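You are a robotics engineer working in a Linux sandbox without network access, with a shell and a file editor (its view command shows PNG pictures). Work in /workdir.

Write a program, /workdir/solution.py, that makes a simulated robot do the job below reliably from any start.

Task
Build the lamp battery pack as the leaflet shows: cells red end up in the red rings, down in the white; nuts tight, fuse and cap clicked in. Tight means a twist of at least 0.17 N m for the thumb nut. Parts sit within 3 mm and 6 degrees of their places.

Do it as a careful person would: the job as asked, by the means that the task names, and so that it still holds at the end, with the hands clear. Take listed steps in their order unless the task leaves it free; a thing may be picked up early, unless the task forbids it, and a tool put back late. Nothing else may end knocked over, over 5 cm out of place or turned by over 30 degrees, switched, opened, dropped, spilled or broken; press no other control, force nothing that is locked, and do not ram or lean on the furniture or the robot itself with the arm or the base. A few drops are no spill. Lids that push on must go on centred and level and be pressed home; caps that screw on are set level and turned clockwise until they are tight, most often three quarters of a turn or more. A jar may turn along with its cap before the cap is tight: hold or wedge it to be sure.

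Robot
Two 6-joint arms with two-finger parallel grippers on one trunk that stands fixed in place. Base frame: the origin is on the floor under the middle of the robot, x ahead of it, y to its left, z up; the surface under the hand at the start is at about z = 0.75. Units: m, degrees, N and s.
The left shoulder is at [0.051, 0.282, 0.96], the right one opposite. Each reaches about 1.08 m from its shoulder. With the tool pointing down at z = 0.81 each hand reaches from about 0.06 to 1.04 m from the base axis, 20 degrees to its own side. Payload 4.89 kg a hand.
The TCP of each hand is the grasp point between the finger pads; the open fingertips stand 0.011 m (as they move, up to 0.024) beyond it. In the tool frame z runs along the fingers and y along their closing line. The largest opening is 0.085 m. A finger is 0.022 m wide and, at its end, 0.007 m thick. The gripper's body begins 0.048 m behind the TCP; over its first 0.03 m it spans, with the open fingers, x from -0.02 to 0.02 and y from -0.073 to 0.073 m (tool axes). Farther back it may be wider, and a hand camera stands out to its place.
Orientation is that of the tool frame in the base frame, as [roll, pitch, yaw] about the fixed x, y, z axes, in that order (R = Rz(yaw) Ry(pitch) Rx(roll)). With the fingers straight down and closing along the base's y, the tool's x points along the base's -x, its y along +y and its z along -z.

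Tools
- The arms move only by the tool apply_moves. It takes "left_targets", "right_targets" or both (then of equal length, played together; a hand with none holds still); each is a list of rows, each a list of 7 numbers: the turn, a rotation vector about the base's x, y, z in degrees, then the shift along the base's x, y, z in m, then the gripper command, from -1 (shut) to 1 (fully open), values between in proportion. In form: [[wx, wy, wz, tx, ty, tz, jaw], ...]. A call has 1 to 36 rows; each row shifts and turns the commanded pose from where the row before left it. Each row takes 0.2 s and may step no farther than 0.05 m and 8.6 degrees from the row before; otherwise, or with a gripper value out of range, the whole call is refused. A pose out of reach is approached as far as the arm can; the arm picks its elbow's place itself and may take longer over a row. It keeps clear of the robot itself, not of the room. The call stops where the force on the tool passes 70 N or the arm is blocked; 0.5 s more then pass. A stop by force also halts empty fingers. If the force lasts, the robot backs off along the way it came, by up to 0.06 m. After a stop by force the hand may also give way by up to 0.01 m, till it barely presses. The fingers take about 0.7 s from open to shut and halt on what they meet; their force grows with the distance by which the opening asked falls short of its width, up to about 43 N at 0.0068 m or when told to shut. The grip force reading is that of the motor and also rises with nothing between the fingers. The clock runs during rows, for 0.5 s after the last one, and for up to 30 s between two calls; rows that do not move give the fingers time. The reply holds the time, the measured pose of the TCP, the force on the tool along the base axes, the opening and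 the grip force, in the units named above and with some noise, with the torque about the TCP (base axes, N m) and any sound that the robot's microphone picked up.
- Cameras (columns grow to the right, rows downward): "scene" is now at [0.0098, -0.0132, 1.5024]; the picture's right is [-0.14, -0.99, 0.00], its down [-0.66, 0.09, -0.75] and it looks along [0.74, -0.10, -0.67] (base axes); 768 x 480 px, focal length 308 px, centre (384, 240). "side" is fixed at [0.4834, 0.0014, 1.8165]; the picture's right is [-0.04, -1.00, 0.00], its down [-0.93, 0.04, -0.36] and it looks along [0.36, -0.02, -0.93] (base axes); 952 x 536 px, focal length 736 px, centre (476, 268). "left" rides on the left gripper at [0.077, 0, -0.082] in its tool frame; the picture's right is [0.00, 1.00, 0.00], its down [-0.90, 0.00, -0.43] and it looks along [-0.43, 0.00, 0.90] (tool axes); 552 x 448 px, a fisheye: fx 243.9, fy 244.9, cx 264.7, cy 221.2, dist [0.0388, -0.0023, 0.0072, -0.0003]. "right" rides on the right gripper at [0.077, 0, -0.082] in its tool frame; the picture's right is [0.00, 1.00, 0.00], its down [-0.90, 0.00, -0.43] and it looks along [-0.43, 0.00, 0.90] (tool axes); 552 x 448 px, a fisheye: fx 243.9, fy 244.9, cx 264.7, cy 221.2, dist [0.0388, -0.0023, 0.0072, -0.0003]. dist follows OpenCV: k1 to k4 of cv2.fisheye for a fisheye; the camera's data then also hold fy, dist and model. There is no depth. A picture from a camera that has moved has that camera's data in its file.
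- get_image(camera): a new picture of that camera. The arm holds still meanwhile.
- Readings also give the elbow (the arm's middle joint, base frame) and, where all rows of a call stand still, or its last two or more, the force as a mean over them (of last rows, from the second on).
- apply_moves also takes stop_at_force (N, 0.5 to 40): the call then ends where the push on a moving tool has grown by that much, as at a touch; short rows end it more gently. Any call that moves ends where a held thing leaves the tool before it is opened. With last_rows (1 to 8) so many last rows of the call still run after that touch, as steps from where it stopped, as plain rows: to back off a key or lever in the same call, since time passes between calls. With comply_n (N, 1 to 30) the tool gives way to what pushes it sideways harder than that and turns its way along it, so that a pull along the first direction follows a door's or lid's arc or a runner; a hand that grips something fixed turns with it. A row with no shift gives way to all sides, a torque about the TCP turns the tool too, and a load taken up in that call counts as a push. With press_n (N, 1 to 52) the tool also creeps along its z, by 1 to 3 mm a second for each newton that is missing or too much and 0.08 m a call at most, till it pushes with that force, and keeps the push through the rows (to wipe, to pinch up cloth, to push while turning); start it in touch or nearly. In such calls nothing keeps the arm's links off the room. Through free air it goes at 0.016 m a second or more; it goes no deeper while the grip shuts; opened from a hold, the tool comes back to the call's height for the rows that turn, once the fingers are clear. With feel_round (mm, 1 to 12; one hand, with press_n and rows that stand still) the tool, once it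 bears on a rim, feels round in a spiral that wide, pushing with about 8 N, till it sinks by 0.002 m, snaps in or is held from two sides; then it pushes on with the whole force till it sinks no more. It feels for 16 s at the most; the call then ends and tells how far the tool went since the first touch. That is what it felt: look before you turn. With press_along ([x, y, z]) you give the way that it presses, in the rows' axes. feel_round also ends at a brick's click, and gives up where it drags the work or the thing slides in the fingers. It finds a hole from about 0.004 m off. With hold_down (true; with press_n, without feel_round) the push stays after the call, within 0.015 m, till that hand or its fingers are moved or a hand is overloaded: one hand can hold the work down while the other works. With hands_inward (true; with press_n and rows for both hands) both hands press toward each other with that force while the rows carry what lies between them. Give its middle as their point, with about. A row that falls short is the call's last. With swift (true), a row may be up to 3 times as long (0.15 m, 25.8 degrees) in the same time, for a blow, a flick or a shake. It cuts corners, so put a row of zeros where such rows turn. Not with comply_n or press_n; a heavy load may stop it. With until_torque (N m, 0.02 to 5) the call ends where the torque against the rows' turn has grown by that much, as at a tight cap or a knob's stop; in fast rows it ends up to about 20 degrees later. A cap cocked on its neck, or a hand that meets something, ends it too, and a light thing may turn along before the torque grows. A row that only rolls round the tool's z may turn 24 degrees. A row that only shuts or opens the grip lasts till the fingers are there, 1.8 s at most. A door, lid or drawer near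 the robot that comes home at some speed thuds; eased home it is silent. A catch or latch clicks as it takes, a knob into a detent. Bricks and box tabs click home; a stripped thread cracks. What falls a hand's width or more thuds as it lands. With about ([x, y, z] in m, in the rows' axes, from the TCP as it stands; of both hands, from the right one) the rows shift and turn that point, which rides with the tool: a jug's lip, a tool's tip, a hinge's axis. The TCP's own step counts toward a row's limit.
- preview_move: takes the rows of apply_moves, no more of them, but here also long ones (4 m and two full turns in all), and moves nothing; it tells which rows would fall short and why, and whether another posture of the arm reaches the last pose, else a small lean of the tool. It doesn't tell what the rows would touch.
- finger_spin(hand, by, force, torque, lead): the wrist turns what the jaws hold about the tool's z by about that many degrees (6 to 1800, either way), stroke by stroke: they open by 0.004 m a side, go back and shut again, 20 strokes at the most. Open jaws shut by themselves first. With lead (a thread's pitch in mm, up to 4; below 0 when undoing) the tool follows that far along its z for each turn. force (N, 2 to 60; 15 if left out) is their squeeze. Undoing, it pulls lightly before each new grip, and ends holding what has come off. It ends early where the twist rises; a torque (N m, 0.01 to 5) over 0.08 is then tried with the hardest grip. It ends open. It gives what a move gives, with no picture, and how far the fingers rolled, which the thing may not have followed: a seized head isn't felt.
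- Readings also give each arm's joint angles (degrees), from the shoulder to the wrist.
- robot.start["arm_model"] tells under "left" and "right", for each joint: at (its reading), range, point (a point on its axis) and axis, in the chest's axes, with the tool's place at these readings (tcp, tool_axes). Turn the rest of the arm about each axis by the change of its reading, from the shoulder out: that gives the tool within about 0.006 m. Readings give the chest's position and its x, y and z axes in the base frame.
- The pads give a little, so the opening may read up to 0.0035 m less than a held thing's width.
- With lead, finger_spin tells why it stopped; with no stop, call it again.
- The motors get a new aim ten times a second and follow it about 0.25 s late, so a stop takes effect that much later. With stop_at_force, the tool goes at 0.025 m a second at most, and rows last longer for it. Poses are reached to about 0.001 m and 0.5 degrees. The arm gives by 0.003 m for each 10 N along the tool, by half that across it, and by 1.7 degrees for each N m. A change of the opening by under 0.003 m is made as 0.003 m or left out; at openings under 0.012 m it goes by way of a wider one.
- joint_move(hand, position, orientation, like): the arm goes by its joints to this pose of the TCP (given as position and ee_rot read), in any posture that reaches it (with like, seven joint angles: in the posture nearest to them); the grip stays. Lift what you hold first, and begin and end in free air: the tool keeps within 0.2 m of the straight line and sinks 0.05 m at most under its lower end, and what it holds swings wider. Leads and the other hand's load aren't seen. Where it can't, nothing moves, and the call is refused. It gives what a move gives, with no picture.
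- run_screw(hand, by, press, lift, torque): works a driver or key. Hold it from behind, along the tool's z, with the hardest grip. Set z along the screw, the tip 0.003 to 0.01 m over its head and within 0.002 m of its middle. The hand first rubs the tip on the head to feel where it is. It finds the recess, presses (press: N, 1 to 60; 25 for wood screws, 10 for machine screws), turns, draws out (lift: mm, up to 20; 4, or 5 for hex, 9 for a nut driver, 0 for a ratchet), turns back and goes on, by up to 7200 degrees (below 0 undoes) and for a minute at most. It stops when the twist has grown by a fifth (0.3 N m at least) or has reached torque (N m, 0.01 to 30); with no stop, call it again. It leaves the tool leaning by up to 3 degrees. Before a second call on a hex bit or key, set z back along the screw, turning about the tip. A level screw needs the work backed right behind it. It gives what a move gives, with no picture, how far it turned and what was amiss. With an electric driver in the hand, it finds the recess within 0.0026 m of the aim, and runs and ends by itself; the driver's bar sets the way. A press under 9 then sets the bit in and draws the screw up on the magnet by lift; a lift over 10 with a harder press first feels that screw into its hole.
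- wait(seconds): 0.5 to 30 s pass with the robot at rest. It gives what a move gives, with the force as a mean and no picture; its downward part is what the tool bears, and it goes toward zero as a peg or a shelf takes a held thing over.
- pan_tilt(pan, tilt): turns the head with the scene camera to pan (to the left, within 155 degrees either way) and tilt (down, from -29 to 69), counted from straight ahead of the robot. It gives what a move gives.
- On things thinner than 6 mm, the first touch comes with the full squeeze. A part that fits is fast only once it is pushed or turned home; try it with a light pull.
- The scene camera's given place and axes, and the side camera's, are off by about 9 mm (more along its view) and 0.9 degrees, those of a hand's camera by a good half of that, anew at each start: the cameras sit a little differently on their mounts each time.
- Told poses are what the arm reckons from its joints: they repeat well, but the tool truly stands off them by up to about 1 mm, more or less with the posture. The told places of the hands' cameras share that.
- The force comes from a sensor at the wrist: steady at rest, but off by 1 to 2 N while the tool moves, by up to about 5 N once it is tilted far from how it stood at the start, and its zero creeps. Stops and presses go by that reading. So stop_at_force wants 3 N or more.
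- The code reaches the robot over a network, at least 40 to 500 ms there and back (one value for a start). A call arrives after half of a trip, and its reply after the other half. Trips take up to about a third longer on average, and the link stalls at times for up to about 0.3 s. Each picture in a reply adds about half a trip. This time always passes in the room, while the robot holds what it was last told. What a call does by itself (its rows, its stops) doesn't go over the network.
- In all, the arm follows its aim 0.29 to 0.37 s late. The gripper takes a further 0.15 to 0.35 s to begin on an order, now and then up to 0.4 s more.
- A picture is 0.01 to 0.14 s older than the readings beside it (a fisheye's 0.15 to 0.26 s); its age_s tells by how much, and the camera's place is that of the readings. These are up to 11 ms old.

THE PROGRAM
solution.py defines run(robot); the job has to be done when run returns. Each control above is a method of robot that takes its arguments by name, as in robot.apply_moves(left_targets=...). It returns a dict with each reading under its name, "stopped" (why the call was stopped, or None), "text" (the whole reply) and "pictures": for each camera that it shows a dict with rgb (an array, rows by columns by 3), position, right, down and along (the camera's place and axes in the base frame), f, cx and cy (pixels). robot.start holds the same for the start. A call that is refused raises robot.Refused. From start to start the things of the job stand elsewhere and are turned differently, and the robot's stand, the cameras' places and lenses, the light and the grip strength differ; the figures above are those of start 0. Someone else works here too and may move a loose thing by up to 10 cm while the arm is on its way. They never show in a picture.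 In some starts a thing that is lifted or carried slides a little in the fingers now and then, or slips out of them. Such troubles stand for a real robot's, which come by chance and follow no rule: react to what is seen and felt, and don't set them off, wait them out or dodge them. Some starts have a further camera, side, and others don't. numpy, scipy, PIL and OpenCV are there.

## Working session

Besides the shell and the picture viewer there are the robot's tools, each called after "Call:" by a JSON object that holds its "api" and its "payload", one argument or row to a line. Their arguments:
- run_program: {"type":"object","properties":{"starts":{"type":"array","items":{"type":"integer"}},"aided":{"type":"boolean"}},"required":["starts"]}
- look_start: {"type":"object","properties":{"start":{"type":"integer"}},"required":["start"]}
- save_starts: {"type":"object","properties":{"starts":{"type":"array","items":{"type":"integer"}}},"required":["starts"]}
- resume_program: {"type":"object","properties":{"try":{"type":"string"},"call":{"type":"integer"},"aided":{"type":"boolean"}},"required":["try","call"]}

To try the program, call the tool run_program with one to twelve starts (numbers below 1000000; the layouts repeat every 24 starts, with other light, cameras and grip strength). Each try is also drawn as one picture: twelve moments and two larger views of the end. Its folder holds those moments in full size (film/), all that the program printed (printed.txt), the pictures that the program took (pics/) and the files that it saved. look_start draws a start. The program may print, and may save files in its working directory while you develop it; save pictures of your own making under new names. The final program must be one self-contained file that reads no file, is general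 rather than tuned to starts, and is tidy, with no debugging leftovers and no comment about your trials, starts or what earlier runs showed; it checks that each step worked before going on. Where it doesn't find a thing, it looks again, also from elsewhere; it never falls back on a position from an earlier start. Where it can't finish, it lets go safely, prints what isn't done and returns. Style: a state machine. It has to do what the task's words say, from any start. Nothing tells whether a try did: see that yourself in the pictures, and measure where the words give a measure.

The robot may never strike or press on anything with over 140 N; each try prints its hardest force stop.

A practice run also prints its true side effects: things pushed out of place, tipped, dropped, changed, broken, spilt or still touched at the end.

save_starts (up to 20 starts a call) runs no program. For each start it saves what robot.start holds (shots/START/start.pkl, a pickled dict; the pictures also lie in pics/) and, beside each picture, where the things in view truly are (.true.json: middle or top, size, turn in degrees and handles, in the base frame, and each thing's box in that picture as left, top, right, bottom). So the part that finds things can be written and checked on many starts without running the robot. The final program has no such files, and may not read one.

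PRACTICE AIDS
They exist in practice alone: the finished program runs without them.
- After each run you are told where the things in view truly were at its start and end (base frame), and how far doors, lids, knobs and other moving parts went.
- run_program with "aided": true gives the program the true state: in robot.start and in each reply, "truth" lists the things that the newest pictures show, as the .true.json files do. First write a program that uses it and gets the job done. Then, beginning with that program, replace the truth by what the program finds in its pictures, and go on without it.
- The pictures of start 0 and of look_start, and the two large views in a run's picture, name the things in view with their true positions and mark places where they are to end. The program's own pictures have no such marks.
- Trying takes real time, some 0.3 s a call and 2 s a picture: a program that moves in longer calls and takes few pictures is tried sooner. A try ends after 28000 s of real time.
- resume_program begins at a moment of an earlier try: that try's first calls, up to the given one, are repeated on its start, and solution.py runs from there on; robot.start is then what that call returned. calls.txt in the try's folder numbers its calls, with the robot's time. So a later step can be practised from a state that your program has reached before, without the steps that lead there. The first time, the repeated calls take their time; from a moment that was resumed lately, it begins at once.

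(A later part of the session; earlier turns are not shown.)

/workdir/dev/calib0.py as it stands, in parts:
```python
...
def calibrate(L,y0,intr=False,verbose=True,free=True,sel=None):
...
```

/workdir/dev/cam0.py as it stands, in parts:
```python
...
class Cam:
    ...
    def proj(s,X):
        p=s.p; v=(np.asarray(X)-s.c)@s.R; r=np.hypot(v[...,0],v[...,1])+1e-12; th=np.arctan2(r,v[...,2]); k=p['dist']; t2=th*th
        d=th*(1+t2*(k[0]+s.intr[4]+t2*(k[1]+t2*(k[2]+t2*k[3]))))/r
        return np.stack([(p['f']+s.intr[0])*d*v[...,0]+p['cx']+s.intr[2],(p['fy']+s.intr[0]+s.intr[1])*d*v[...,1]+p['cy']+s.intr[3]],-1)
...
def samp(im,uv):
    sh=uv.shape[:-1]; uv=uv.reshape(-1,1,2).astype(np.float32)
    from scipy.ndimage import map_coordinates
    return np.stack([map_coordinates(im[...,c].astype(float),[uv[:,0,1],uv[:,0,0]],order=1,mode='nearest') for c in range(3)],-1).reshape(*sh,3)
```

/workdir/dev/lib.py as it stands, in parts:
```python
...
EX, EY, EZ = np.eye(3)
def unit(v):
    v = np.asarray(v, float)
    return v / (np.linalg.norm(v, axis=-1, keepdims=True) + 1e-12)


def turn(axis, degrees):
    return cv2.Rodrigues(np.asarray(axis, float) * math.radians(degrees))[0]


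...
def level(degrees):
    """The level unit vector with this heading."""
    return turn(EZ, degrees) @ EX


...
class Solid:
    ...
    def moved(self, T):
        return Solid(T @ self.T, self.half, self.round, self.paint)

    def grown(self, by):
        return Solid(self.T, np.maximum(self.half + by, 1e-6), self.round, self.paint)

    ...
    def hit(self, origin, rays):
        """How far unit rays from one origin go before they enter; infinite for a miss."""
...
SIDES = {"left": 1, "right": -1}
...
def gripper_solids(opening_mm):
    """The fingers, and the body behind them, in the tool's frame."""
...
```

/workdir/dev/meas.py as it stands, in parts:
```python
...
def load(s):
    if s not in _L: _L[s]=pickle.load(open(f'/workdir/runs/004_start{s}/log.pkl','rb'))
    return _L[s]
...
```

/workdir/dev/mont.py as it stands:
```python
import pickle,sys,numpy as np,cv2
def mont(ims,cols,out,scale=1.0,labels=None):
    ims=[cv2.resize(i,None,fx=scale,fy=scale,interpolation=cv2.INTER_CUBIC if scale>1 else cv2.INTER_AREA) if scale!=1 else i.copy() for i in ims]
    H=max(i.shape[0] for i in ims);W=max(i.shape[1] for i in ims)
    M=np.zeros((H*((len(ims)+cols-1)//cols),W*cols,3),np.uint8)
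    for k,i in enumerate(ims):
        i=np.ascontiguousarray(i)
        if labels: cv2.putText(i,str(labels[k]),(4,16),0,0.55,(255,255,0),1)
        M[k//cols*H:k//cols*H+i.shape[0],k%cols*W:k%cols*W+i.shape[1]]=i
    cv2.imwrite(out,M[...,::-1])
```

Call:
{"api": "run_program", "payload": {
  "starts": [38,28,21,23,72,59,9,12,15,17,19,3],
  "aided": true
}}

```text
start 38: the program ran to its end; ended at 156 s after 62 calls; force stops 0; side effects: none; picture: runs/009_start38/film.png
truly, at the start (base frame, m): battery cell middle [1.003, 0.002, 0.794], turned 176.0 degrees; battery cell middle [0.915, 0.225, 0.798], turned -90.0 degrees; battery cell middle [0.915, 0.275, 0.798], turned -90.0 degrees; battery cell middle [0.915, 0.325, 0.798], turned -90.0 degrees; battery cell middle [0.868, 0.149, 0.794], turned 18.0 degrees; battery cell middle [0.855, 0.225, 0.798], turned -90.0 degrees; battery cell middle [0.785, 0.308, 0.794], turned -42.0 degrees; battery cell middle [0.855, 0.275, 0.798], turned -90.0 degrees; circuit board middle [0.75, 0.191, 0.794], turned -90.0 degrees; contact plate middle [0.75, -0.23, 0.779], turned -90.0 degrees; pack cover middle [0.873, -0.417, 0.81], turned 152.0 degrees; plug fuse middle [0.688, 0.123, 0.765], turned 177.0 degrees; thumb nut middle [0.703, -0.092, 0.768], turned -102.0 degrees; thumb nut middle [0.831, -0.297, 0.768], turned -13.0 degrees; socket cap middle [0.75, 0.35, 0.777], turned -90.0 degrees; cell holder middle [0.84, -0.01, 0.814], turned -90.0 degrees
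truly, at the end (base frame, m): battery cell middle [1.003, 0.002, 0.794], turned 176.0 degrees; battery cell middle [0.915, 0.225, 0.798], turned -90.0 degrees; battery cell middle [0.915, 0.275, 0.798], turned -90.0 degrees; battery cell middle [0.915, 0.325, 0.798], turned -90.0 degrees; battery cell middle [0.868, 0.149, 0.794], turned 18.0 degrees; battery cell middle [0.855, 0.225, 0.798], turned -90.0 degrees; battery cell middle [0.785, 0.308, 0.794], turned -42.0 degrees; battery cell middle [0.855, 0.275, 0.798], turned -90.0 degrees; circuit board middle [0.75, 0.191, 0.794], turned -90.0 degrees; contact plate middle [0.75, -0.23, 0.779], turned -90.0 degrees; pack cover middle [0.873, -0.417, 0.81], turned 152.0 degrees; plug fuse middle [0.688, 0.123, 0.765], turned 177.0 degrees; thumb nut middle [0.703, -0.092, 0.768], turned -102.0 degrees; thumb nut middle [0.831, -0.297, 0.768], turned -13.0 degrees; socket cap middle [0.75, 0.35, 0.777], turned -90.0 degrees
truly, parts that move: garage door second panel turns from -150 (shut) to 150 (open) degrees: -0 at the start, -0 to -0 on the way, -0 at the end

start 28: the program ran to its end; ended at 157 s after 63 calls; force stops 0; side effects: none; picture: runs/009_start28/film.png
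truly, at the start (base frame, m): battery cell middle [0.925, 0.023, 0.794], turned 39.0 degrees; battery cell middle [0.915, 0.125, 0.798], turned -90.0 degrees; battery cell middle [0.992, 0.17, 0.794], turned -146.0 degrees; battery cell middle [0.915, 0.225, 0.798], turned -90.0 degrees; battery cell middle [0.862, 0.043, 0.794], turned 101.0 degrees; battery cell middle [0.855, 0.125, 0.798], turned -90.0 degrees; battery cell middle [0.808, 0.239, 0.794], turned 35.0 degrees; battery cell middle [0.855, 0.175, 0.798], turned -90.0 degrees; circuit board middle [0.75, 0.091, 0.794], turned -90.0 degrees; contact plate middle [0.75, -0.33, 0.779], turned -90.0 degrees; pack cover middle [0.977, -0.406, 0.81], turned -176.0 degrees; plug fuse middle [0.63, 0.141, 0.753], turned 154.0 degrees; thumb nut middle [0.626, -0.232, 0.756], turned -111.0 degrees; thumb nut middle [0.836, -0.402, 0.768], turned 171.0 degrees; socket cap middle [0.75, 0.25, 0.777], turned -90.0 degrees
truly, at the end (base frame, m): battery cell middle [0.925, 0.023, 0.794], turned 39.0 degrees; battery cell middle [0.915, 0.125, 0.798], turned -90.0 degrees; battery cell middle [0.992, 0.17, 0.794], turned -146.0 degrees; battery cell middle [0.915, 0.225, 0.798], turned -90.0 degrees; battery cell middle [0.862, 0.043, 0.794], turned 101.0 degrees; battery cell middle [0.855, 0.125, 0.798], turned -90.0 degrees; battery cell middle [0.808, 0.239, 0.794], turned 35.0 degrees; battery cell middle [0.855, 0.175, 0.798], turned -90.0 degrees; circuit board middle [0.75, 0.091, 0.794], turned -90.0 degrees; contact plate middle [0.75, -0.33, 0.779], turned -90.0 degrees; pack cover middle [0.977, -0.406, 0.81], turned -176.0 degrees; plug fuse middle [0.63, 0.141, 0.753], turned 154.0 degrees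; thumb nut middle [0.626, -0.232, 0.756], turned -111.0 degrees; thumb nut middle [0.836, -0.402, 0.768], turned 171.0 degrees; socket cap middle [0.75, 0.25, 0.777], turned -90.0 degrees
truly, parts that move: garage door second panel turns from -150 (shut) to 150 (open) degrees: -0 at the start, -0 to -0 on the way, -0 at the end

start 21: the program ran to its end; ended at 155 s after 63 calls; force stops 0; side effects: none; picture: runs/009_start21/film.png
truly, at the start (base frame, m): battery cell middle [0.961, -0.006, 0.794], turned -86.0 degrees; battery cell middle [0.915, 0.125, 0.798], turned -90.0 degrees; battery cell middle [0.992, 0.159, 0.794], turned 143.0 degrees; battery cell middle [0.915, 0.225, 0.798], turned -90.0 degrees; battery cell middle [0.8, 0.076, 0.794], turned -31.0 degrees; battery cell middle [0.855, 0.125, 0.798], turned -90.0 degrees; battery cell middle [0.856, 0.27, 0.794], turned 0.0 degrees; battery cell middle [0.855, 0.175, 0.798], turned -90.0 degrees; circuit board middle [0.75, 0.091, 0.794], turned -90.0 degrees; contact plate middle [0.75, -0.33, 0.779], turned -90.0 degrees; pack cover middle [0.91, -0.38, 0.81], turned -90.0 degrees; plug fuse middle [0.779, -0.106, 0.77], turned -156.0 degrees; thumb nut middle [0.76, -0.168, 0.768], turned 114.0 degrees; thumb nut middle [0.894, -0.505, 0.768], turned 58.0 degrees; socket cap middle [0.75, 0.25, 0.777], turned -90.0 degrees; cell holder middle [0.84, -0.11, 0.814], turned -90.0 degrees
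truly, at the end (base frame, m): battery cell middle [0.961, -0.006, 0.794], turned -86.0 degrees; battery cell middle [0.915, 0.125, 0.798], turned -90.0 degrees; battery cell middle [0.992, 0.159, 0.794], turned 143.0 degrees; battery cell middle [0.915, 0.225, 0.798], turned -90.0 degrees; battery cell middle [0.8, 0.076, 0.794], turned -31.0 degrees; battery cell middle [0.855, 0.125, 0.798], turned -90.0 degrees; battery cell middle [0.856, 0.27, 0.794], turned 0.0 degrees; battery cell middle [0.855, 0.175, 0.798], turned -90.0 degrees; circuit board middle [0.75, 0.091, 0.794], turned -90.0 degrees; contact plate middle [0.75, -0.33, 0.779], turned -90.0 degrees; pack cover middle [0.91, -0.38, 0.81], turned -90.0 degrees; plug fuse middle [0.779, -0.106, 0.77], turned -156.0 degrees; thumb nut middle [0.76, -0.168, 0.768], turned 114.0 degrees; thumb nut middle [0.894, -0.505, 0.768], turned 58.0 degrees; socket cap middle [0.75, 0.25, 0.777], turned -90.0 degrees
truly, parts that move: garage door second panel turns from -150 (shut) to 150 (open) degrees: -0 at the start, -0 to -0 on the way, -0 at the end

start 23: the program ran to its end; ended at 152 s after 62 calls; force stops 0; side effects: none; picture: runs/009_start23/film.png
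truly, at the start (base frame, m): battery cell middle [0.994, -0.006, 0.794], turned 59.0 degrees; battery cell middle [0.915, 0.075, 0.798], turned -90.0 degrees; battery cell middle [0.986, 0.115, 0.794], turned 61.0 degrees; battery cell middle [0.915, 0.175, 0.798], turned -90.0 degrees; battery cell middle [0.849, -0.019, 0.794], turned -29.0 degrees; battery cell middle [0.855, 0.075, 0.798], turned -90.0 degrees; battery cell middle [0.874, 0.299, 0.759], turned -178.0 degrees; battery cell middle [0.855, 0.125, 0.798], turned -90.0 degrees; circuit board middle [0.75, 0.041, 0.794], turned -90.0 degrees; contact plate middle [0.75, -0.38, 0.779], turned -90.0 degrees; pack cover middle [0.938, -0.527, 0.81], turned 27.0 degrees; plug fuse middle [0.656, 0.228, 0.753], turned 114.0 degrees; thumb nut middle [0.607, -0.265, 0.756], turned -174.0 degrees; thumb nut middle [0.794, -0.56, 0.768], turned 60.0 degrees; socket cap middle [0.75, 0.2, 0.777], turned -90.0 degrees; cell holder middle [0.84, -0.16, 0.814], turned -90.0 degrees
truly, at the end (base frame, m): battery cell middle [0.994, -0.006, 0.794], turned 59.0 degrees; battery cell middle [0.915, 0.075, 0.798], turned -90.0 degrees; battery cell middle [0.986, 0.115, 0.794], turned 61.0 degrees; battery cell middle [0.915, 0.175, 0.798], turned -90.0 degrees; battery cell middle [0.849, -0.019, 0.794], turned -29.0 degrees; battery cell middle [0.855, 0.075, 0.798], turned -90.0 degrees; battery cell middle [0.874, 0.299, 0.759], turned -178.0 degrees; battery cell middle [0.855, 0.125, 0.798], turned -90.0 degrees; circuit board middle [0.75, 0.041, 0.794], turned -90.0 degrees; contact plate middle [0.75, -0.38, 0.779], turned -90.0 degrees; pack cover middle [0.938, -0.527, 0.81], turned 27.0 degrees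; plug fuse middle [0.656, 0.228, 0.753], turned 114.0 degrees; thumb nut middle [0.607, -0.265, 0.756], turned -174.0 degrees; thumb nut middle [0.794, -0.56, 0.768], turned 60.0 degrees; socket cap middle [0.75, 0.2, 0.777], turned -90.0 degrees
truly, parts that move: garage door second panel turns from -150 (shut) to 150 (open) degrees: -0 at the start, -0 to -0 on the way, -0 at the end

start 72: the program ran to its end; ended at 154 s after 62 calls; force stops 0; side effects: none; picture: runs/009_start72/film.png
truly, at the start (base frame, m): battery cell middle [0.901, -0.186, 0.794], turned 45.0 degrees; battery cell middle [0.915, 0.175, 0.798], turned -90.0 degrees; battery cell middle [0.984, 0.229, 0.794], turned 121.0 degrees; battery cell middle [0.915, 0.275, 0.798], turned -90.0 degrees; battery cell middle [0.871, 0.08, 0.794], turned -113.0 degrees; battery cell middle [0.855, 0.175, 0.798], turned -90.0 degrees; battery cell middle [0.871, 0.345, 0.794], turned 72.0 degrees; battery cell middle [0.855, 0.225, 0.798], turned -90.0 degrees; circuit board middle [0.75, 0.141, 0.794], turned -90.0 degrees; contact plate middle [0.75, -0.28, 0.779], turned -90.0 degrees; pack cover middle [0.907, -0.382, 0.81], turned -127.0 degrees; plug fuse middle [0.741, 0.189, 0.765], turned -23.0 degrees; thumb nut middle [0.758, -0.097, 0.768], turned 17.0 degrees; thumb nut middle [0.783, -0.479, 0.763], turned 180.0 degrees; socket cap middle [0.75, 0.3, 0.777], turned -90.0 degrees; cell holder middle [0.84, -0.06, 0.814], turned -90.0 degrees
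truly, at the end (base frame, m): battery cell middle [0.901, -0.186, 0.794], turned 45.0 degrees; battery cell middle [0.915, 0.175, 0.798], turned -90.0 degrees; battery cell middle [0.984, 0.229, 0.794], turned 121.0 degrees; battery cell middle [0.915, 0.275, 0.798], turned -90.0 degrees; battery cell middle [0.871, 0.08, 0.794], turned -113.0 degrees; battery cell middle [0.855, 0.175, 0.798], turned -90.0 degrees; battery cell middle [0.871, 0.345, 0.794], turned 72.0 degrees; battery cell middle [0.855, 0.225, 0.798], turned -90.0 degrees; circuit board middle [0.75, 0.141, 0.794], turned -90.0 degrees; contact plate middle [0.75, -0.28, 0.779], turned -90.0 degrees; pack cover middle [0.907, -0.382, 0.81], turned -127.0 degrees; plug fuse middle [0.741, 0.189, 0.765], turned -23.0 degrees; thumb nut middle [0.758, -0.097, 0.768], turned 17.0 degrees; thumb nut middle [0.783, -0.479, 0.763], turned 180.0 degrees; socket cap middle [0.75, 0.3, 0.777], turned -90.0 degrees
truly, parts that move: garage door second panel turns from -150 (shut) to 150 (open) degrees: -0 at the start, -0 to -0 on the way, -0 at the end

start 59: the program ran to its end; ended at 147 s after 63 calls; force stops 0; side effects: none; picture: runs/009_start59/film.png
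truly, at the start (base frame, m): battery cell middle [0.976, -0.02, 0.794], turned -39.0 degrees; battery cell middle [0.915, 0.075, 0.798], turned -90.0 degrees; battery cell middle [0.962, 0.125, 0.794], turned -103.0 degrees; battery cell middle [0.915, 0.175, 0.798], turned -90.0 degrees; battery cell middle [0.844, -0.041, 0.794], turned 81.0 degrees; battery cell middle [0.855, 0.075, 0.798], turned -90.0 degrees; battery cell middle [0.802, 0.193, 0.794], turned 4.0 degrees; battery cell middle [0.855, 0.125, 0.798], turned -90.0 degrees; circuit board middle [0.75, 0.041, 0.794], turned -90.0 degrees; contact plate middle [0.75, -0.38, 0.779], turned -90.0 degrees; pack cover middle [0.91, -0.43, 0.81], turned -90.0 degrees; plug fuse middle [0.65, -0.126, 0.753], turned 59.0 degrees; thumb nut middle [0.726, -0.584, 0.762], turned 0.0 degrees; thumb nut middle [0.81, -0.483, 0.768], turned -114.0 degrees; socket cap middle [0.75, 0.2, 0.777], turned -90.0 degrees; cell holder middle [0.84, -0.16, 0.814], turned -90.0 degrees
truly, at the end (base frame, m): battery cell middle [0.976, -0.02, 0.794], turned -39.0 degrees; battery cell middle [0.915, 0.075, 0.798], turned -90.0 degrees; battery cell middle [0.962, 0.125, 0.794], turned -103.0 degrees; battery cell middle [0.915, 0.175, 0.798], turned -90.0 degrees; battery cell middle [0.844, -0.041, 0.794], turned 81.0 degrees; battery cell middle [0.855, 0.075, 0.798], turned -90.0 degrees; battery cell middle [0.802, 0.193, 0.794], turned 4.0 degrees; battery cell middle [0.855, 0.125, 0.798], turned -90.0 degrees; circuit board middle [0.75, 0.041, 0.794], turned -90.0 degrees; contact plate middle [0.75, -0.38, 0.779], turned -90.0 degrees; pack cover middle [0.91, -0.43, 0.81], turned -90.0 degrees; plug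 fuse middle [0.65, -0.126, 0.753], turned 59.0 degrees; thumb nut middle [0.726, -0.584, 0.762], turned 0.0 degrees; thumb nut middle [0.81, -0.483, 0.768], turned -114.0 degrees; socket cap middle [0.75, 0.2, 0.777], turned -90.0 degrees
truly, parts that move: garage door second panel turns from -150 (shut) to 150 (open) degrees: -0 at the start, -0 to -0 on the way, -0 at the end

start 9: the program ran to its end; ended at 164 s after 63 calls; force stops 0; side effects: none; picture: runs/009_start9/film.png
truly, at the start (base frame, m): battery cell middle [0.983, -0.094, 0.794], turned 53.0 degrees; battery cell middle [0.915, 0.125, 0.798], turned -90.0 degrees; battery cell middle [1.057, 0.142, 0.759], turned 64.0 degrees; battery cell middle [0.915, 0.225, 0.798], turned -90.0 degrees; battery cell middle [0.863, 0.021, 0.794], turned 47.0 degrees; battery cell middle [0.855, 0.125, 0.798], turned -90.0 degrees; battery cell middle [0.79, 0.259, 0.794], turned -54.0 degrees; battery cell middle [0.855, 0.175, 0.798], turned -90.0 degrees; circuit board middle [0.75, 0.091, 0.794], turned -90.0 degrees; contact plate middle [0.75, -0.33, 0.779], turned -90.0 degrees; pack cover middle [0.936, -0.405, 0.81], turned 89.0 degrees; plug fuse middle [0.685, 0.181, 0.765], turned 134.0 degrees; thumb nut middle [0.707, -0.17, 0.768], turned -40.0 degrees; thumb nut middle [0.78, -0.537, 0.762], turned 179.0 degrees; socket cap middle [0.75, 0.25, 0.777], turned -90.0 degrees; cell holder middle [0.84, -0.11, 0.814], turned -90.0 degrees
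truly, at the end (base frame, m): battery cell middle [0.983, -0.094, 0.794], turned 53.0 degrees; battery cell middle [0.915, 0.125, 0.798], turned -90.0 degrees; battery cell middle [1.057, 0.142, 0.759], turned 64.0 degrees; battery cell middle [0.915, 0.225, 0.798], turned -90.0 degrees; battery cell middle [0.863, 0.021, 0.794], turned 47.0 degrees; battery cell middle [0.855, 0.125, 0.798], turned -90.0 degrees; battery cell middle [0.79, 0.259, 0.794], turned -54.0 degrees; battery cell middle [0.855, 0.175, 0.798], turned -90.0 degrees; circuit board middle [0.75, 0.091, 0.794], turned -90.0 degrees; contact plate middle [0.75, -0.33, 0.779], turned -90.0 degrees; pack cover middle [0.936, -0.405, 0.81], turned 89.0 degrees; plug fuse middle [0.685, 0.181, 0.765], turned 134.0 degrees; thumb nut middle [0.707, -0.17, 0.768], turned -40.0 degrees; thumb nut middle [0.78, -0.537, 0.762], turned 179.0 degrees; socket cap middle [0.75, 0.25, 0.777], turned -90.0 degrees
truly, parts that move: garage door second panel turns from -150 (shut) to 150 (open) degrees: -0 at the start, -0 to -0 on the way, -0 at the end

start 12: the program ran to its end; ended at 145 s after 63 calls; force stops 0; side effects: none; picture: runs/009_start12/film.png
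truly, at the start (base frame, m): battery cell middle [1.034, -0.192, 0.778], turned -91.0 degrees; battery cell middle [0.915, 0.125, 0.798], turned -90.0 degrees; battery cell middle [1.051, 0.174, 0.759], turned -89.0 degrees; battery cell middle [0.915, 0.225, 0.798], turned -90.0 degrees; battery cell middle [0.874, 0.02, 0.794], turned -144.0 degrees; battery cell middle [0.855, 0.125, 0.798], turned -90.0 degrees; battery cell middle [0.819, 0.227, 0.794], turned -168.0 degrees; battery cell middle [0.855, 0.175, 0.798], turned -90.0 degrees; circuit board middle [0.75, 0.091, 0.794], turned -90.0 degrees; contact plate middle [0.75, -0.33, 0.779], turned -90.0 degrees; pack cover middle [0.926, -0.365, 0.81], turned -40.0 degrees; plug fuse middle [0.661, 0.245, 0.753], turned 3.0 degrees; thumb nut middle [0.685, -0.3, 0.768], turned -16.0 degrees; thumb nut middle [0.857, -0.496, 0.768], turned -101.0 degrees; socket cap middle [0.75, 0.25, 0.777], turned -90.0 degrees; cell holder middle [0.84, -0.11, 0.814], turned -90.0 degrees
truly, at the end (base frame, m): battery cell middle [1.034, -0.192, 0.778], turned -91.0 degrees; battery cell middle [0.915, 0.125, 0.798], turned -90.0 degrees; battery cell middle [1.051, 0.174, 0.759], turned -89.0 degrees; battery cell middle [0.915, 0.225, 0.798], turned -90.0 degrees; battery cell middle [0.874, 0.02, 0.794], turned -144.0 degrees; battery cell middle [0.855, 0.125, 0.798], turned -90.0 degrees; battery cell middle [0.819, 0.227, 0.794], turned -168.0 degrees; battery cell middle [0.855, 0.175, 0.798], turned -90.0 degrees; circuit board middle [0.75, 0.091, 0.794], turned -90.0 degrees; contact plate middle [0.75, -0.33, 0.779], turned -90.0 degrees; pack cover middle [0.926, -0.365, 0.81], turned -40.0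 degrees; plug fuse middle [0.661, 0.245, 0.753], turned 3.0 degrees; thumb nut middle [0.685, -0.3, 0.768], turned -16.0 degrees; thumb nut middle [0.857, -0.496, 0.768], turned -101.0 degrees; socket cap middle [0.75, 0.25, 0.777], turned -90.0 degrees
truly, parts that move: garage door second panel turns from -150 (shut) to 150 (open) degrees: -0 at the start, -0 to -0 on the way, -0 at the end

start 15: the program ran to its end; ended at 152 s after 62 calls; force stops 0; side effects: none; picture: runs/009_start15/film.png
truly, at the start (base frame, m): battery cell middle [0.951, 0.087, 0.794], turned -118.0 degrees; battery cell middle [0.915, 0.175, 0.798], turned -90.0 degrees; battery cell middle [0.981, 0.231, 0.794], turned -34.0 degrees; battery cell middle [0.915, 0.275, 0.798], turned -90.0 degrees; battery cell middle [0.817, 0.102, 0.794], turned -43.0 degrees; battery cell middle [0.855, 0.175, 0.798], turned -90.0 degrees; battery cell middle [0.869, 0.393, 0.759], turned -173.0 degrees; battery cell middle [0.855, 0.225, 0.798], turned -90.0 degrees; circuit board middle [0.75, 0.141, 0.794], turned -90.0 degrees; contact plate middle [0.75, -0.28, 0.779], turned -90.0 degrees; pack cover middle [0.967, -0.334, 0.81], turned 78.0 degrees; plug fuse middle [0.697, 0.223, 0.765], turned -66.0 degrees; thumb nut middle [0.716, -0.481, 0.762], turned 178.0 degrees; thumb nut middle [0.8, -0.461, 0.768], turned 19.0 degrees; socket cap middle [0.75, 0.3, 0.777], turned -90.0 degrees; cell holder middle [0.84, -0.06, 0.814], turned -90.0 degrees
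truly, at the end (base frame, m): battery cell middle [0.951, 0.087, 0.794], turned -118.0 degrees; battery cell middle [0.915, 0.175, 0.798], turned -90.0 degrees; battery cell middle [0.981, 0.231, 0.794], turned -34.0 degrees; battery cell middle [0.915, 0.275, 0.798], turned -90.0 degrees; battery cell middle [0.817, 0.102, 0.794], turned -43.0 degrees; battery cell middle [0.855, 0.175, 0.798], turned -90.0 degrees; battery cell middle [0.869, 0.393, 0.759], turned -173.0 degrees; battery cell middle [0.855, 0.225, 0.798], turned -90.0 degrees; circuit board middle [0.75, 0.141, 0.794], turned -90.0 degrees; contact plate middle [0.75, -0.28, 0.779], turned -90.0 degrees; pack cover middle [0.967, -0.334, 0.81], turned 78.0 degrees; plug fuse middle [0.697, 0.223, 0.765], turned -66.0 degrees; thumb nut middle [0.716, -0.481, 0.762], turned 178.0 degrees; thumb nut middle [0.8, -0.461, 0.768], turned 19.0 degrees; socket cap middle [0.75, 0.3, 0.777], turned -90.0 degrees
truly, parts that move: garage door second panel turns from -150 (shut) to 150 (open) degrees: -0 at the start, -0 to -0 on the way, -0 at the end

start 17: the program ran to its end; ended at 149 s after 63 calls; force stops 0; side effects: none; picture: runs/009_start17/film.png
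truly, at the start (base frame, m): battery cell middle [0.995, -0.253, 0.794], turned 102.0 degrees; battery cell middle [0.915, 0.075, 0.798], turned -90.0 degrees; battery cell middle [0.996, 0.141, 0.794], turned 65.0 degrees; battery cell middle [0.915, 0.175, 0.798], turned -90.0 degrees; battery cell middle [0.805, -0.017, 0.794], turned 19.0 degrees; battery cell middle [0.855, 0.075, 0.798], turned -90.0 degrees; battery cell middle [0.879, 0.304, 0.759], turned 155.0 degrees; battery cell middle [0.855, 0.125, 0.798], turned -90.0 degrees; circuit board middle [0.75, 0.041, 0.794], turned -90.0 degrees; contact plate middle [0.75, -0.38, 0.779], turned -90.0 degrees; pack cover middle [0.921, -0.539, 0.81], turned -163.0 degrees; plug fuse middle [0.653, -0.079, 0.753], turned -176.0 degrees; thumb nut middle [0.677, -0.245, 0.768], turned 146.0 degrees; thumb nut middle [0.965, -0.418, 0.768], turned -98.0 degrees; socket cap middle [0.75, 0.2, 0.777], turned -90.0 degrees; cell holder middle [0.84, -0.16, 0.814], turned -90.0 degrees
truly, at the end (base frame, m): battery cell middle [0.995, -0.253, 0.794], turned 102.0 degrees; battery cell middle [0.915, 0.075, 0.798], turned -90.0 degrees; battery cell middle [0.996, 0.141, 0.794], turned 65.0 degrees; battery cell middle [0.915, 0.175, 0.798], turned -90.0 degrees; battery cell middle [0.805, -0.017, 0.794], turned 19.0 degrees; battery cell middle [0.855, 0.075, 0.798], turned -90.0 degrees; battery cell middle [0.879, 0.304, 0.759], turned 155.0 degrees; battery cell middle [0.855, 0.125, 0.798], turned -90.0 degrees; circuit board middle [0.75, 0.041, 0.794], turned -90.0 degrees; contact plate middle [0.75, -0.38, 0.779], turned -90.0 degrees; pack cover middle [0.921, -0.539, 0.81], turned -163.0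 degrees; plug fuse middle [0.653, -0.079, 0.753], turned -176.0 degrees; thumb nut middle [0.677, -0.245, 0.768], turned 146.0 degrees; thumb nut middle [0.965, -0.418, 0.768], turned -98.0 degrees; socket cap middle [0.75, 0.2, 0.777], turned -90.0 degrees
truly, parts that move: garage door second panel turns from -150 (shut) to 150 (open) degrees: -0 at the start, -0 to -0 on the way, -0 at the end

start 19: the program ran to its end; ended at 143 s after 62 calls; force stops 0; side effects: none; picture: runs/009_start19/film.png
truly, at the start (base frame, m): battery cell middle [0.945, 0.065, 0.794], turned -177.0 degrees; battery cell middle [0.915, 0.225, 0.798], turned -90.0 degrees; battery cell middle [0.962, 0.271, 0.794], turned 166.0 degrees; battery cell middle [0.915, 0.325, 0.798], turned -90.0 degrees; battery cell middle [0.881, 0.118, 0.794], turned 90.0 degrees; battery cell middle [0.855, 0.225, 0.798], turned -90.0 degrees; battery cell middle [0.895, 0.445, 0.759], turned 175.0 degrees; battery cell middle [0.855, 0.275, 0.798], turned -90.0 degrees; circuit board middle [0.75, 0.191, 0.794], turned -90.0 degrees; contact plate middle [0.75, -0.23, 0.779], turned -90.0 degrees; pack cover middle [0.916, -0.365, 0.81], turned -91.0 degrees; plug fuse middle [0.77, 0.115, 0.765], turned -126.0 degrees; thumb nut middle [0.68, -0.202, 0.768], turned 106.0 degrees; thumb nut middle [0.835, -0.265, 0.768], turned 56.0 degrees; socket cap middle [0.75, 0.35, 0.777], turned -90.0 degrees; cell holder middle [0.84, -0.01, 0.814], turned -90.0 degrees
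truly, at the end (base frame, m): battery cell middle [0.945, 0.065, 0.794], turned -177.0 degrees; battery cell middle [0.915, 0.225, 0.798], turned -90.0 degrees; battery cell middle [0.962, 0.271, 0.794], turned 166.0 degrees; battery cell middle [0.915, 0.325, 0.798], turned -90.0 degrees; battery cell middle [0.881, 0.118, 0.794], turned 90.0 degrees; battery cell middle [0.855, 0.225, 0.798], turned -90.0 degrees; battery cell middle [0.895, 0.445, 0.759], turned 175.0 degrees; battery cell middle [0.855, 0.275, 0.798], turned -90.0 degrees; circuit board middle [0.75, 0.191, 0.794], turned -90.0 degrees; contact plate middle [0.75, -0.23, 0.779], turned -90.0 degrees; pack cover middle [0.916, -0.365, 0.81], turned -91.0 degrees; plug fuse middle [0.77, 0.115, 0.765], turned -126.0 degrees; thumb nut middle [0.68, -0.202, 0.768], turned 106.0 degrees; thumb nut middle [0.835, -0.265, 0.768], turned 56.0 degrees; socket cap middle [0.75, 0.35, 0.777], turned -90.0 degrees
truly, parts that move: garage door second panel turns from -150 (shut) to 150 (open) degrees: -0 at the start, -0 to -0 on the way, -0 at the end

start 3: the program ran to its end; ended at 142 s after 63 calls; force stops 0; side effects: none; picture: runs/009_start3/film.png
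truly, at the start (base frame, m): battery cell middle [0.935, 0.005, 0.794], turned -125.0 degrees; battery cell middle [0.915, 0.125, 0.798], turned -90.0 degrees; battery cell middle [0.915, 0.175, 0.798], turned -90.0 degrees; battery cell middle [0.915, 0.225, 0.798], turned -90.0 degrees; battery cell middle [0.792, 0.034, 0.794], turned 140.0 degrees; battery cell middle [0.855, 0.125, 0.798], turned -90.0 degrees; battery cell middle [0.857, 0.277, 0.794], turned -96.0 degrees; battery cell middle [0.855, 0.175, 0.798], turned -90.0 degrees; circuit board middle [0.75, 0.091, 0.794], turned -90.0 degrees; contact plate middle [0.75, -0.33, 0.779], turned -90.0 degrees; pack cover middle [0.946, -0.369, 0.81], turned -117.0 degrees; plug fuse middle [0.677, -0.009, 0.765], turned 53.0 degrees; thumb nut middle [0.577, -0.378, 0.756], turned -27.0 degrees; thumb nut middle [0.821, -0.334, 0.768], turned 164.0 degrees; socket cap middle [0.75, 0.25, 0.777], turned -90.0 degrees; cell holder middle [0.84, -0.11, 0.814], turned -90.0 degrees
truly, at the end (base frame, m): battery cell middle [0.935, 0.005, 0.794], turned -125.0 degrees; battery cell middle [0.915, 0.125, 0.798], turned -90.0 degrees; battery cell middle [0.915, 0.175, 0.798], turned -90.0 degrees; battery cell middle [0.915, 0.225, 0.798], turned -90.0 degrees; battery cell middle [0.792, 0.034, 0.794], turned 140.0 degrees; battery cell middle [0.855, 0.125, 0.798], turned -90.0 degrees; battery cell middle [0.857, 0.277, 0.794], turned -96.0 degrees; battery cell middle [0.855, 0.175, 0.798], turned -90.0 degrees; circuit board middle [0.75, 0.091, 0.794], turned -90.0 degrees; contact plate middle [0.75, -0.33, 0.779], turned -90.0 degrees; pack cover middle [0.946, -0.369, 0.81], turned -117.0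 degrees; plug fuse middle [0.677, -0.009, 0.765], turned 53.0 degrees; thumb nut middle [0.577, -0.378, 0.756], turned -27.0 degrees; thumb nut middle [0.821, -0.334, 0.768], turned 164.0 degrees; socket cap middle [0.75, 0.25, 0.777], turned -90.0 degrees
```

```bash
cd /workdir
python3 - <<'EOF'
import sys,pickle; sys.path.insert(0,'dev')
from mont import *
D=pickle.load(open('runs/009_start12/log.pkl','rb')); L=D['log']
print(len(L), [len(l['truth'] or []) for l in L])
S=[l for l in L if l['tag']!='cal']
mont([l['pic']['rgb'] for l in S],4,'pics/a.png',0.8,[l['cam']+l['tag'] for l in S])
EOF
```

```text
28 [16, 16, 16, 16, 16, 16, 16, 16, 16, 15, 15, 16, 16, 16, 16, 16, 16, 16, 16, 16, 16, 16, 16, 15, 15, 16, 16, 16]
```

View /workdir/pics/a.png

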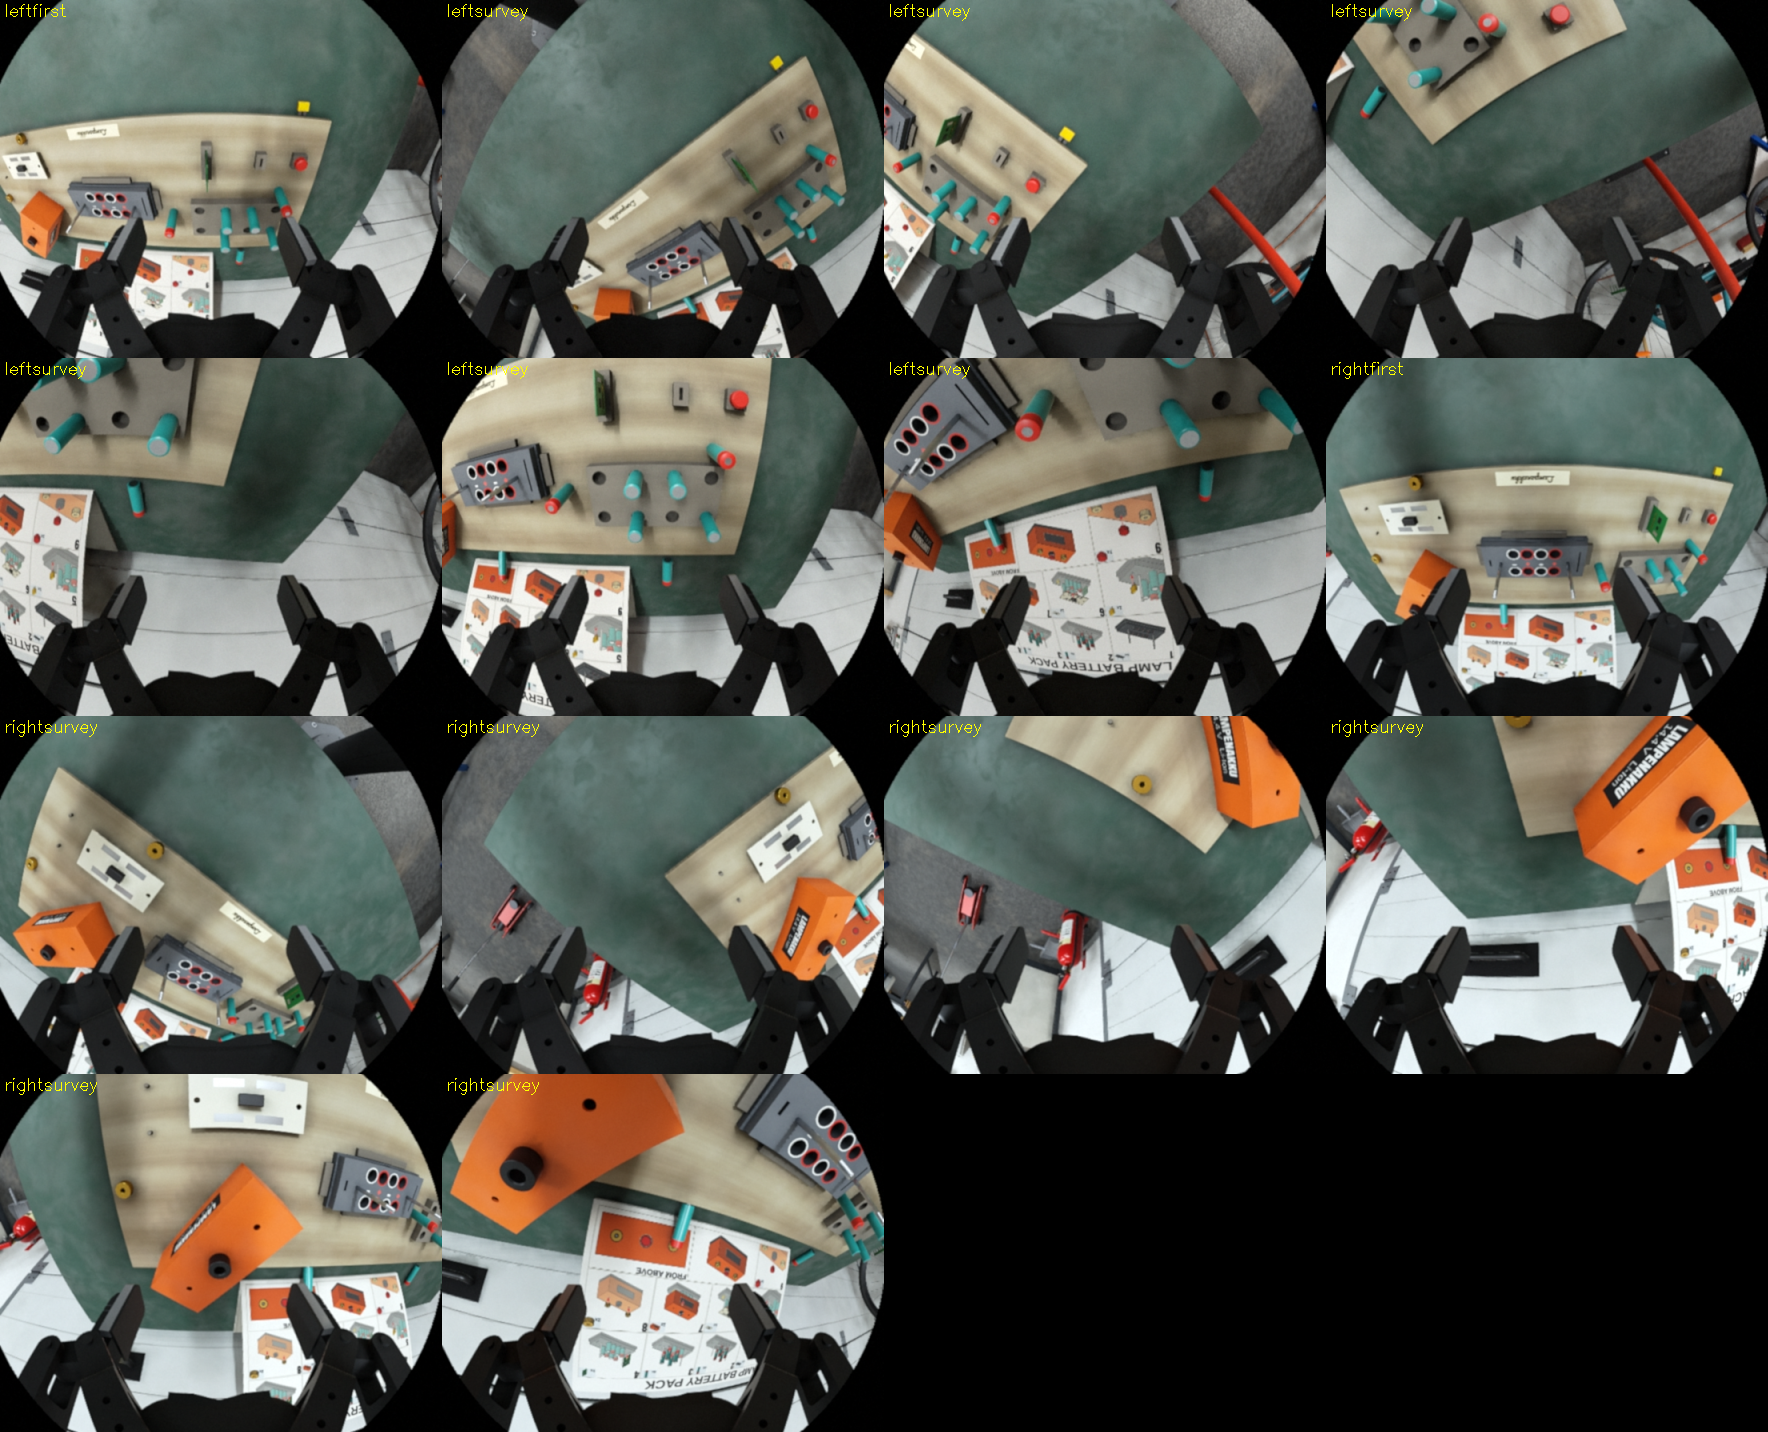

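```bash
cd /workdir && cat > dev/col.py <<'EOF'
import sys; sys.path.insert(0,'/workdir/dev')
from calib0 import calibrate, Cam, samp
from lib import *
import pickle
S=[38,28,21,23,72,59,9,12,15,17,19,3]
out={}
for s in S:
    D=pickle.load(open(f'runs/009_start{s}/log.pkl','rb')); y0=D['y0']; tr=D['log'][0]['truth']
    for h in SIDES:
        L=[l for l in D['log'] if l['cam']==h]
        x=calibrate([l for l in L if l['tag']=='cal'],y0,verbose=False,free=False) if False else calibrate([l for l in L if l['tag']=='cal'],y0,verbose=False)
        P={}
        for l in L:
            c=Cam(l['pic'],x[:6]); off=x[6:9]-[0.84,y0,0.788]
            occ=[q.moved(l['told']).grown(0.005) for g in gripper_solids(85) for q in g]
            def add(name,pts):
                pts=np.atleast_2d(pts)+off; d=np.linalg.norm(pts-c.c,axis=1); uv=c.proj(pts)
                ok=(np.hypot(*(uv-[l['pic']['cx'],l['pic']['cy']]).T)<250)&(uv>3).all(1)&(uv<[548,444]).all(1)&(d<0.38)
                for q in occ: ok&=q.hit(c.c,unit(pts-c.c))>d
                if ok.any(): P.setdefault(name,[]).append(samp(c.rgb,uv[ok]))
            g=np.mgrid[-1:1:5j,-1:1:5j].reshape(2,-1).T
            add('table',np.c_[g*[0.06,0.3]+[0.55,y0],np.full(25,0.75)]); add('wood',np.c_[g*[0.02,0.1]+[0.73,y0],np.full(25,0.762)])
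            add('holder',np.c_[g*[0.003,0.02]+[0.84+0.03,y0+0.06],np.full(25,0.788)])
            for t in tr:
                p=np.array(t['centre']); n=t['name']
                if n=='battery cell' and t['tilt'] in(0,180):
                    add('teal',p+np.outer([-0.005,0,0.005,0.01],EZ))
                    if t['tilt']==0: add('cellred',p+0.027*EZ+0.009*unit((c.c-p)*[1,1,0]))
                if n=='pack cover': add('orange',p+(np.c_[g*[0.015,0.03]+[0.035,0],np.full(25,0.034)])@turn(EZ,t['yaw']).T)
                if n=='contact plate': add('cream',p+np.c_[g*[0.02,0.003]+[0,0.05],np.full(25,-0.004)])
                if n=='circuit board' and abs(unit(c.c-p)[1])>0.4: add('green',p+np.c_[g[:,0]*0.02,np.zeros(25),g[:,1]*0.012+0.01])
                if n=='socket cap': add('red',p+np.c_[g*0.005,np.full(25,0.009)])
                if n=='thumb nut' and t['tilt']==0: add('brass',p+np.array([level(a)*0.008 for a in range(0,360,30)])+0.0065*EZ)
                if n=='plug fuse': add('yellow',p+np.c_[g*0.001,np.full(25,0.003)])
        out[s,h]={k:np.concatenate(v) for k,v in P.items()}
pickle.dump(out,open('dev/col.pkl','wb'))
EOF
python3 dev/col.py && python3 - <<'EOF'
import pickle,numpy as np,cv2
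out=pickle.load(open('/workdir/dev/col.pkl','rb'))
cols=dict(table=(60,110,90),wood=(200,180,140),holder=(120,120,140),teal=(0,200,200),cellred=(255,80,120),orange=(255,130,0),cream=(255,255,255),green=(0,220,0),red=(255,0,0),brass=(170,120,0),yellow=(255,255,0))
A=np.zeros((500,1440,3),np.uint8);B=A.copy();C=A.copy()
for (s,h),P in out.items():
    t=np.median(P['table'],0); gain=np.array([0.826,1,0.914])/(t/t[1])
    print(s,h[0],'table',t.round(),'wood',np.median(P['wood'],0).round(),'gain',gain.round(2),'cream',np.median(P.get('cream',np.zeros((1,3))),0).round())
    for k,v in P.items():
        w=np.where(v>250,np.maximum(v*gain,v),v*gain) if 0 else v*gain
        hsv=cv2.cvtColor((w[None]/255).astype(np.float32),cv2.COLOR_RGB2HSV)[0]
        x=(((hsv[:,0]+30)%360)*5.5).astype(int).clip(0,1438); y=(499-hsv[:,1]*499).astype(int).clip(0,498)
        A[y,x]=cols[k]; A[y+1,x]=cols[k]
        y=(499-hsv[:,2]*hsv[:,1]*255/t[1]*160).astype(int).clip(0,498); B[y,x]=cols[k]; B[y+1,x]=cols[k]
for I in (A,B):
    for hh in range(-20,230,10): cv2.putText(I,str(hh),(int((hh+30)*5.5),495),0,0.35,(255,255,255)); I[::6,int((hh+30)*5.5)]=90
for v in range(1,10): A[int(499-v*49.9),::6]=90
for v in range(1,7): B[int(499-v*80),::6]=90
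cv2.imwrite('/workdir/pics/a.png',np.vstack([A,B])[...,::-1])
EOF
```

```text
38 l table [ 97. 118. 112.] wood [199. 191. 173.] gain [1.01 1.   0.96] cream [238. 237. 233.]
38 r table [170. 205. 193.] wood [255. 255. 254.] gain [1.   1.   0.97] cream [255. 255. 254.]
28 l table [121. 145. 134.] wood [243. 233. 202.] gain [0.98 1.   0.99] cream [255. 255. 255.]
28 r table [ 91. 107.  98.] wood [202. 188. 159.] gain [0.97 1.   0.99] cream [211. 202. 178.]
21 l table [116. 143. 132.] wood [232. 225. 194.] gain [1.01 1.   0.99] cream [255. 255. 255.]
21 r table [79. 94. 85.] wood [170. 156. 130.] gain [0.99 1.   1.02] cream [179. 168. 144.]
23 l table [113. 131. 122.] wood [221. 207. 181.] gain [0.96 1.   0.98] cream [255. 254. 247.]
23 r table [75. 85. 75.] wood [168. 148. 121.] gain [0.93 1.   1.02] cream [181. 166. 144.]
72 l table [111. 133. 126.] wood [228. 220. 193.] gain [0.99 1.   0.96] cream [255. 255. 255.]
72 r table [ 78. 104.  99.] wood [168. 170. 151.] gain [1.1  1.   0.96] cream [199. 212. 207.]
59 l table [101. 118. 111.] wood [197. 184. 161.] gain [0.97 1.   0.97] cream [236. 228. 218.]
59 r table [79. 97. 92.] wood [171. 162. 141.] gain [1.01 1.   0.96] cream [182. 177. 161.]
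9 l table [ 91. 106.  99.] wood [194. 176. 150.] gain [0.97 1.   0.98] cream [245. 236. 229.]
9 r table [ 81. 100.  90.] wood [175. 166. 137.] gain [1.02 1.   1.02] cream [188. 184. 158.]
12 l table [ 94. 114. 107.] wood [185. 179. 155.] gain [1.   1.   0.97] cream [222. 222. 213.]
12 r table [ 88. 112. 105.] wood [190. 188. 163.] gain [1.05 1.   0.97] cream [200. 203. 188.]
15 l table [ 96. 114. 109.] wood [193. 184. 166.] gain [0.98 1.   0.96] cream [232. 232. 231.]
15 r table [ 89. 109.  99.] wood [186. 178. 152.] gain [1.02 1.   1.01] cream [214. 214. 203.]
17 l table [ 96. 115. 107.] wood [184. 177. 155.] gain [0.99 1.   0.99] cream [215. 215. 208.]
17 r table [78. 96. 90.] wood [174. 169. 144.] gain [1.02 1.   0.98] cream [178. 177. 154.]
19 l table [111. 135. 123.] wood [215. 208. 183.] gain [1. 1. 1.] cream [254. 254. 252.]
19 r table [111. 132. 119.] wood [224. 210. 183.] gain [0.98 1.   1.01] cream [254. 253. 243.]
3 l table [104. 120. 109.] wood [207. 191. 161.] gain [0.95 1.   1.01] cream [254. 247. 233.]
3 r table [ 92. 102.  90.] wood [195. 171. 139.] gain [0.91 1.   1.04] cream [202. 184. 158.]
```

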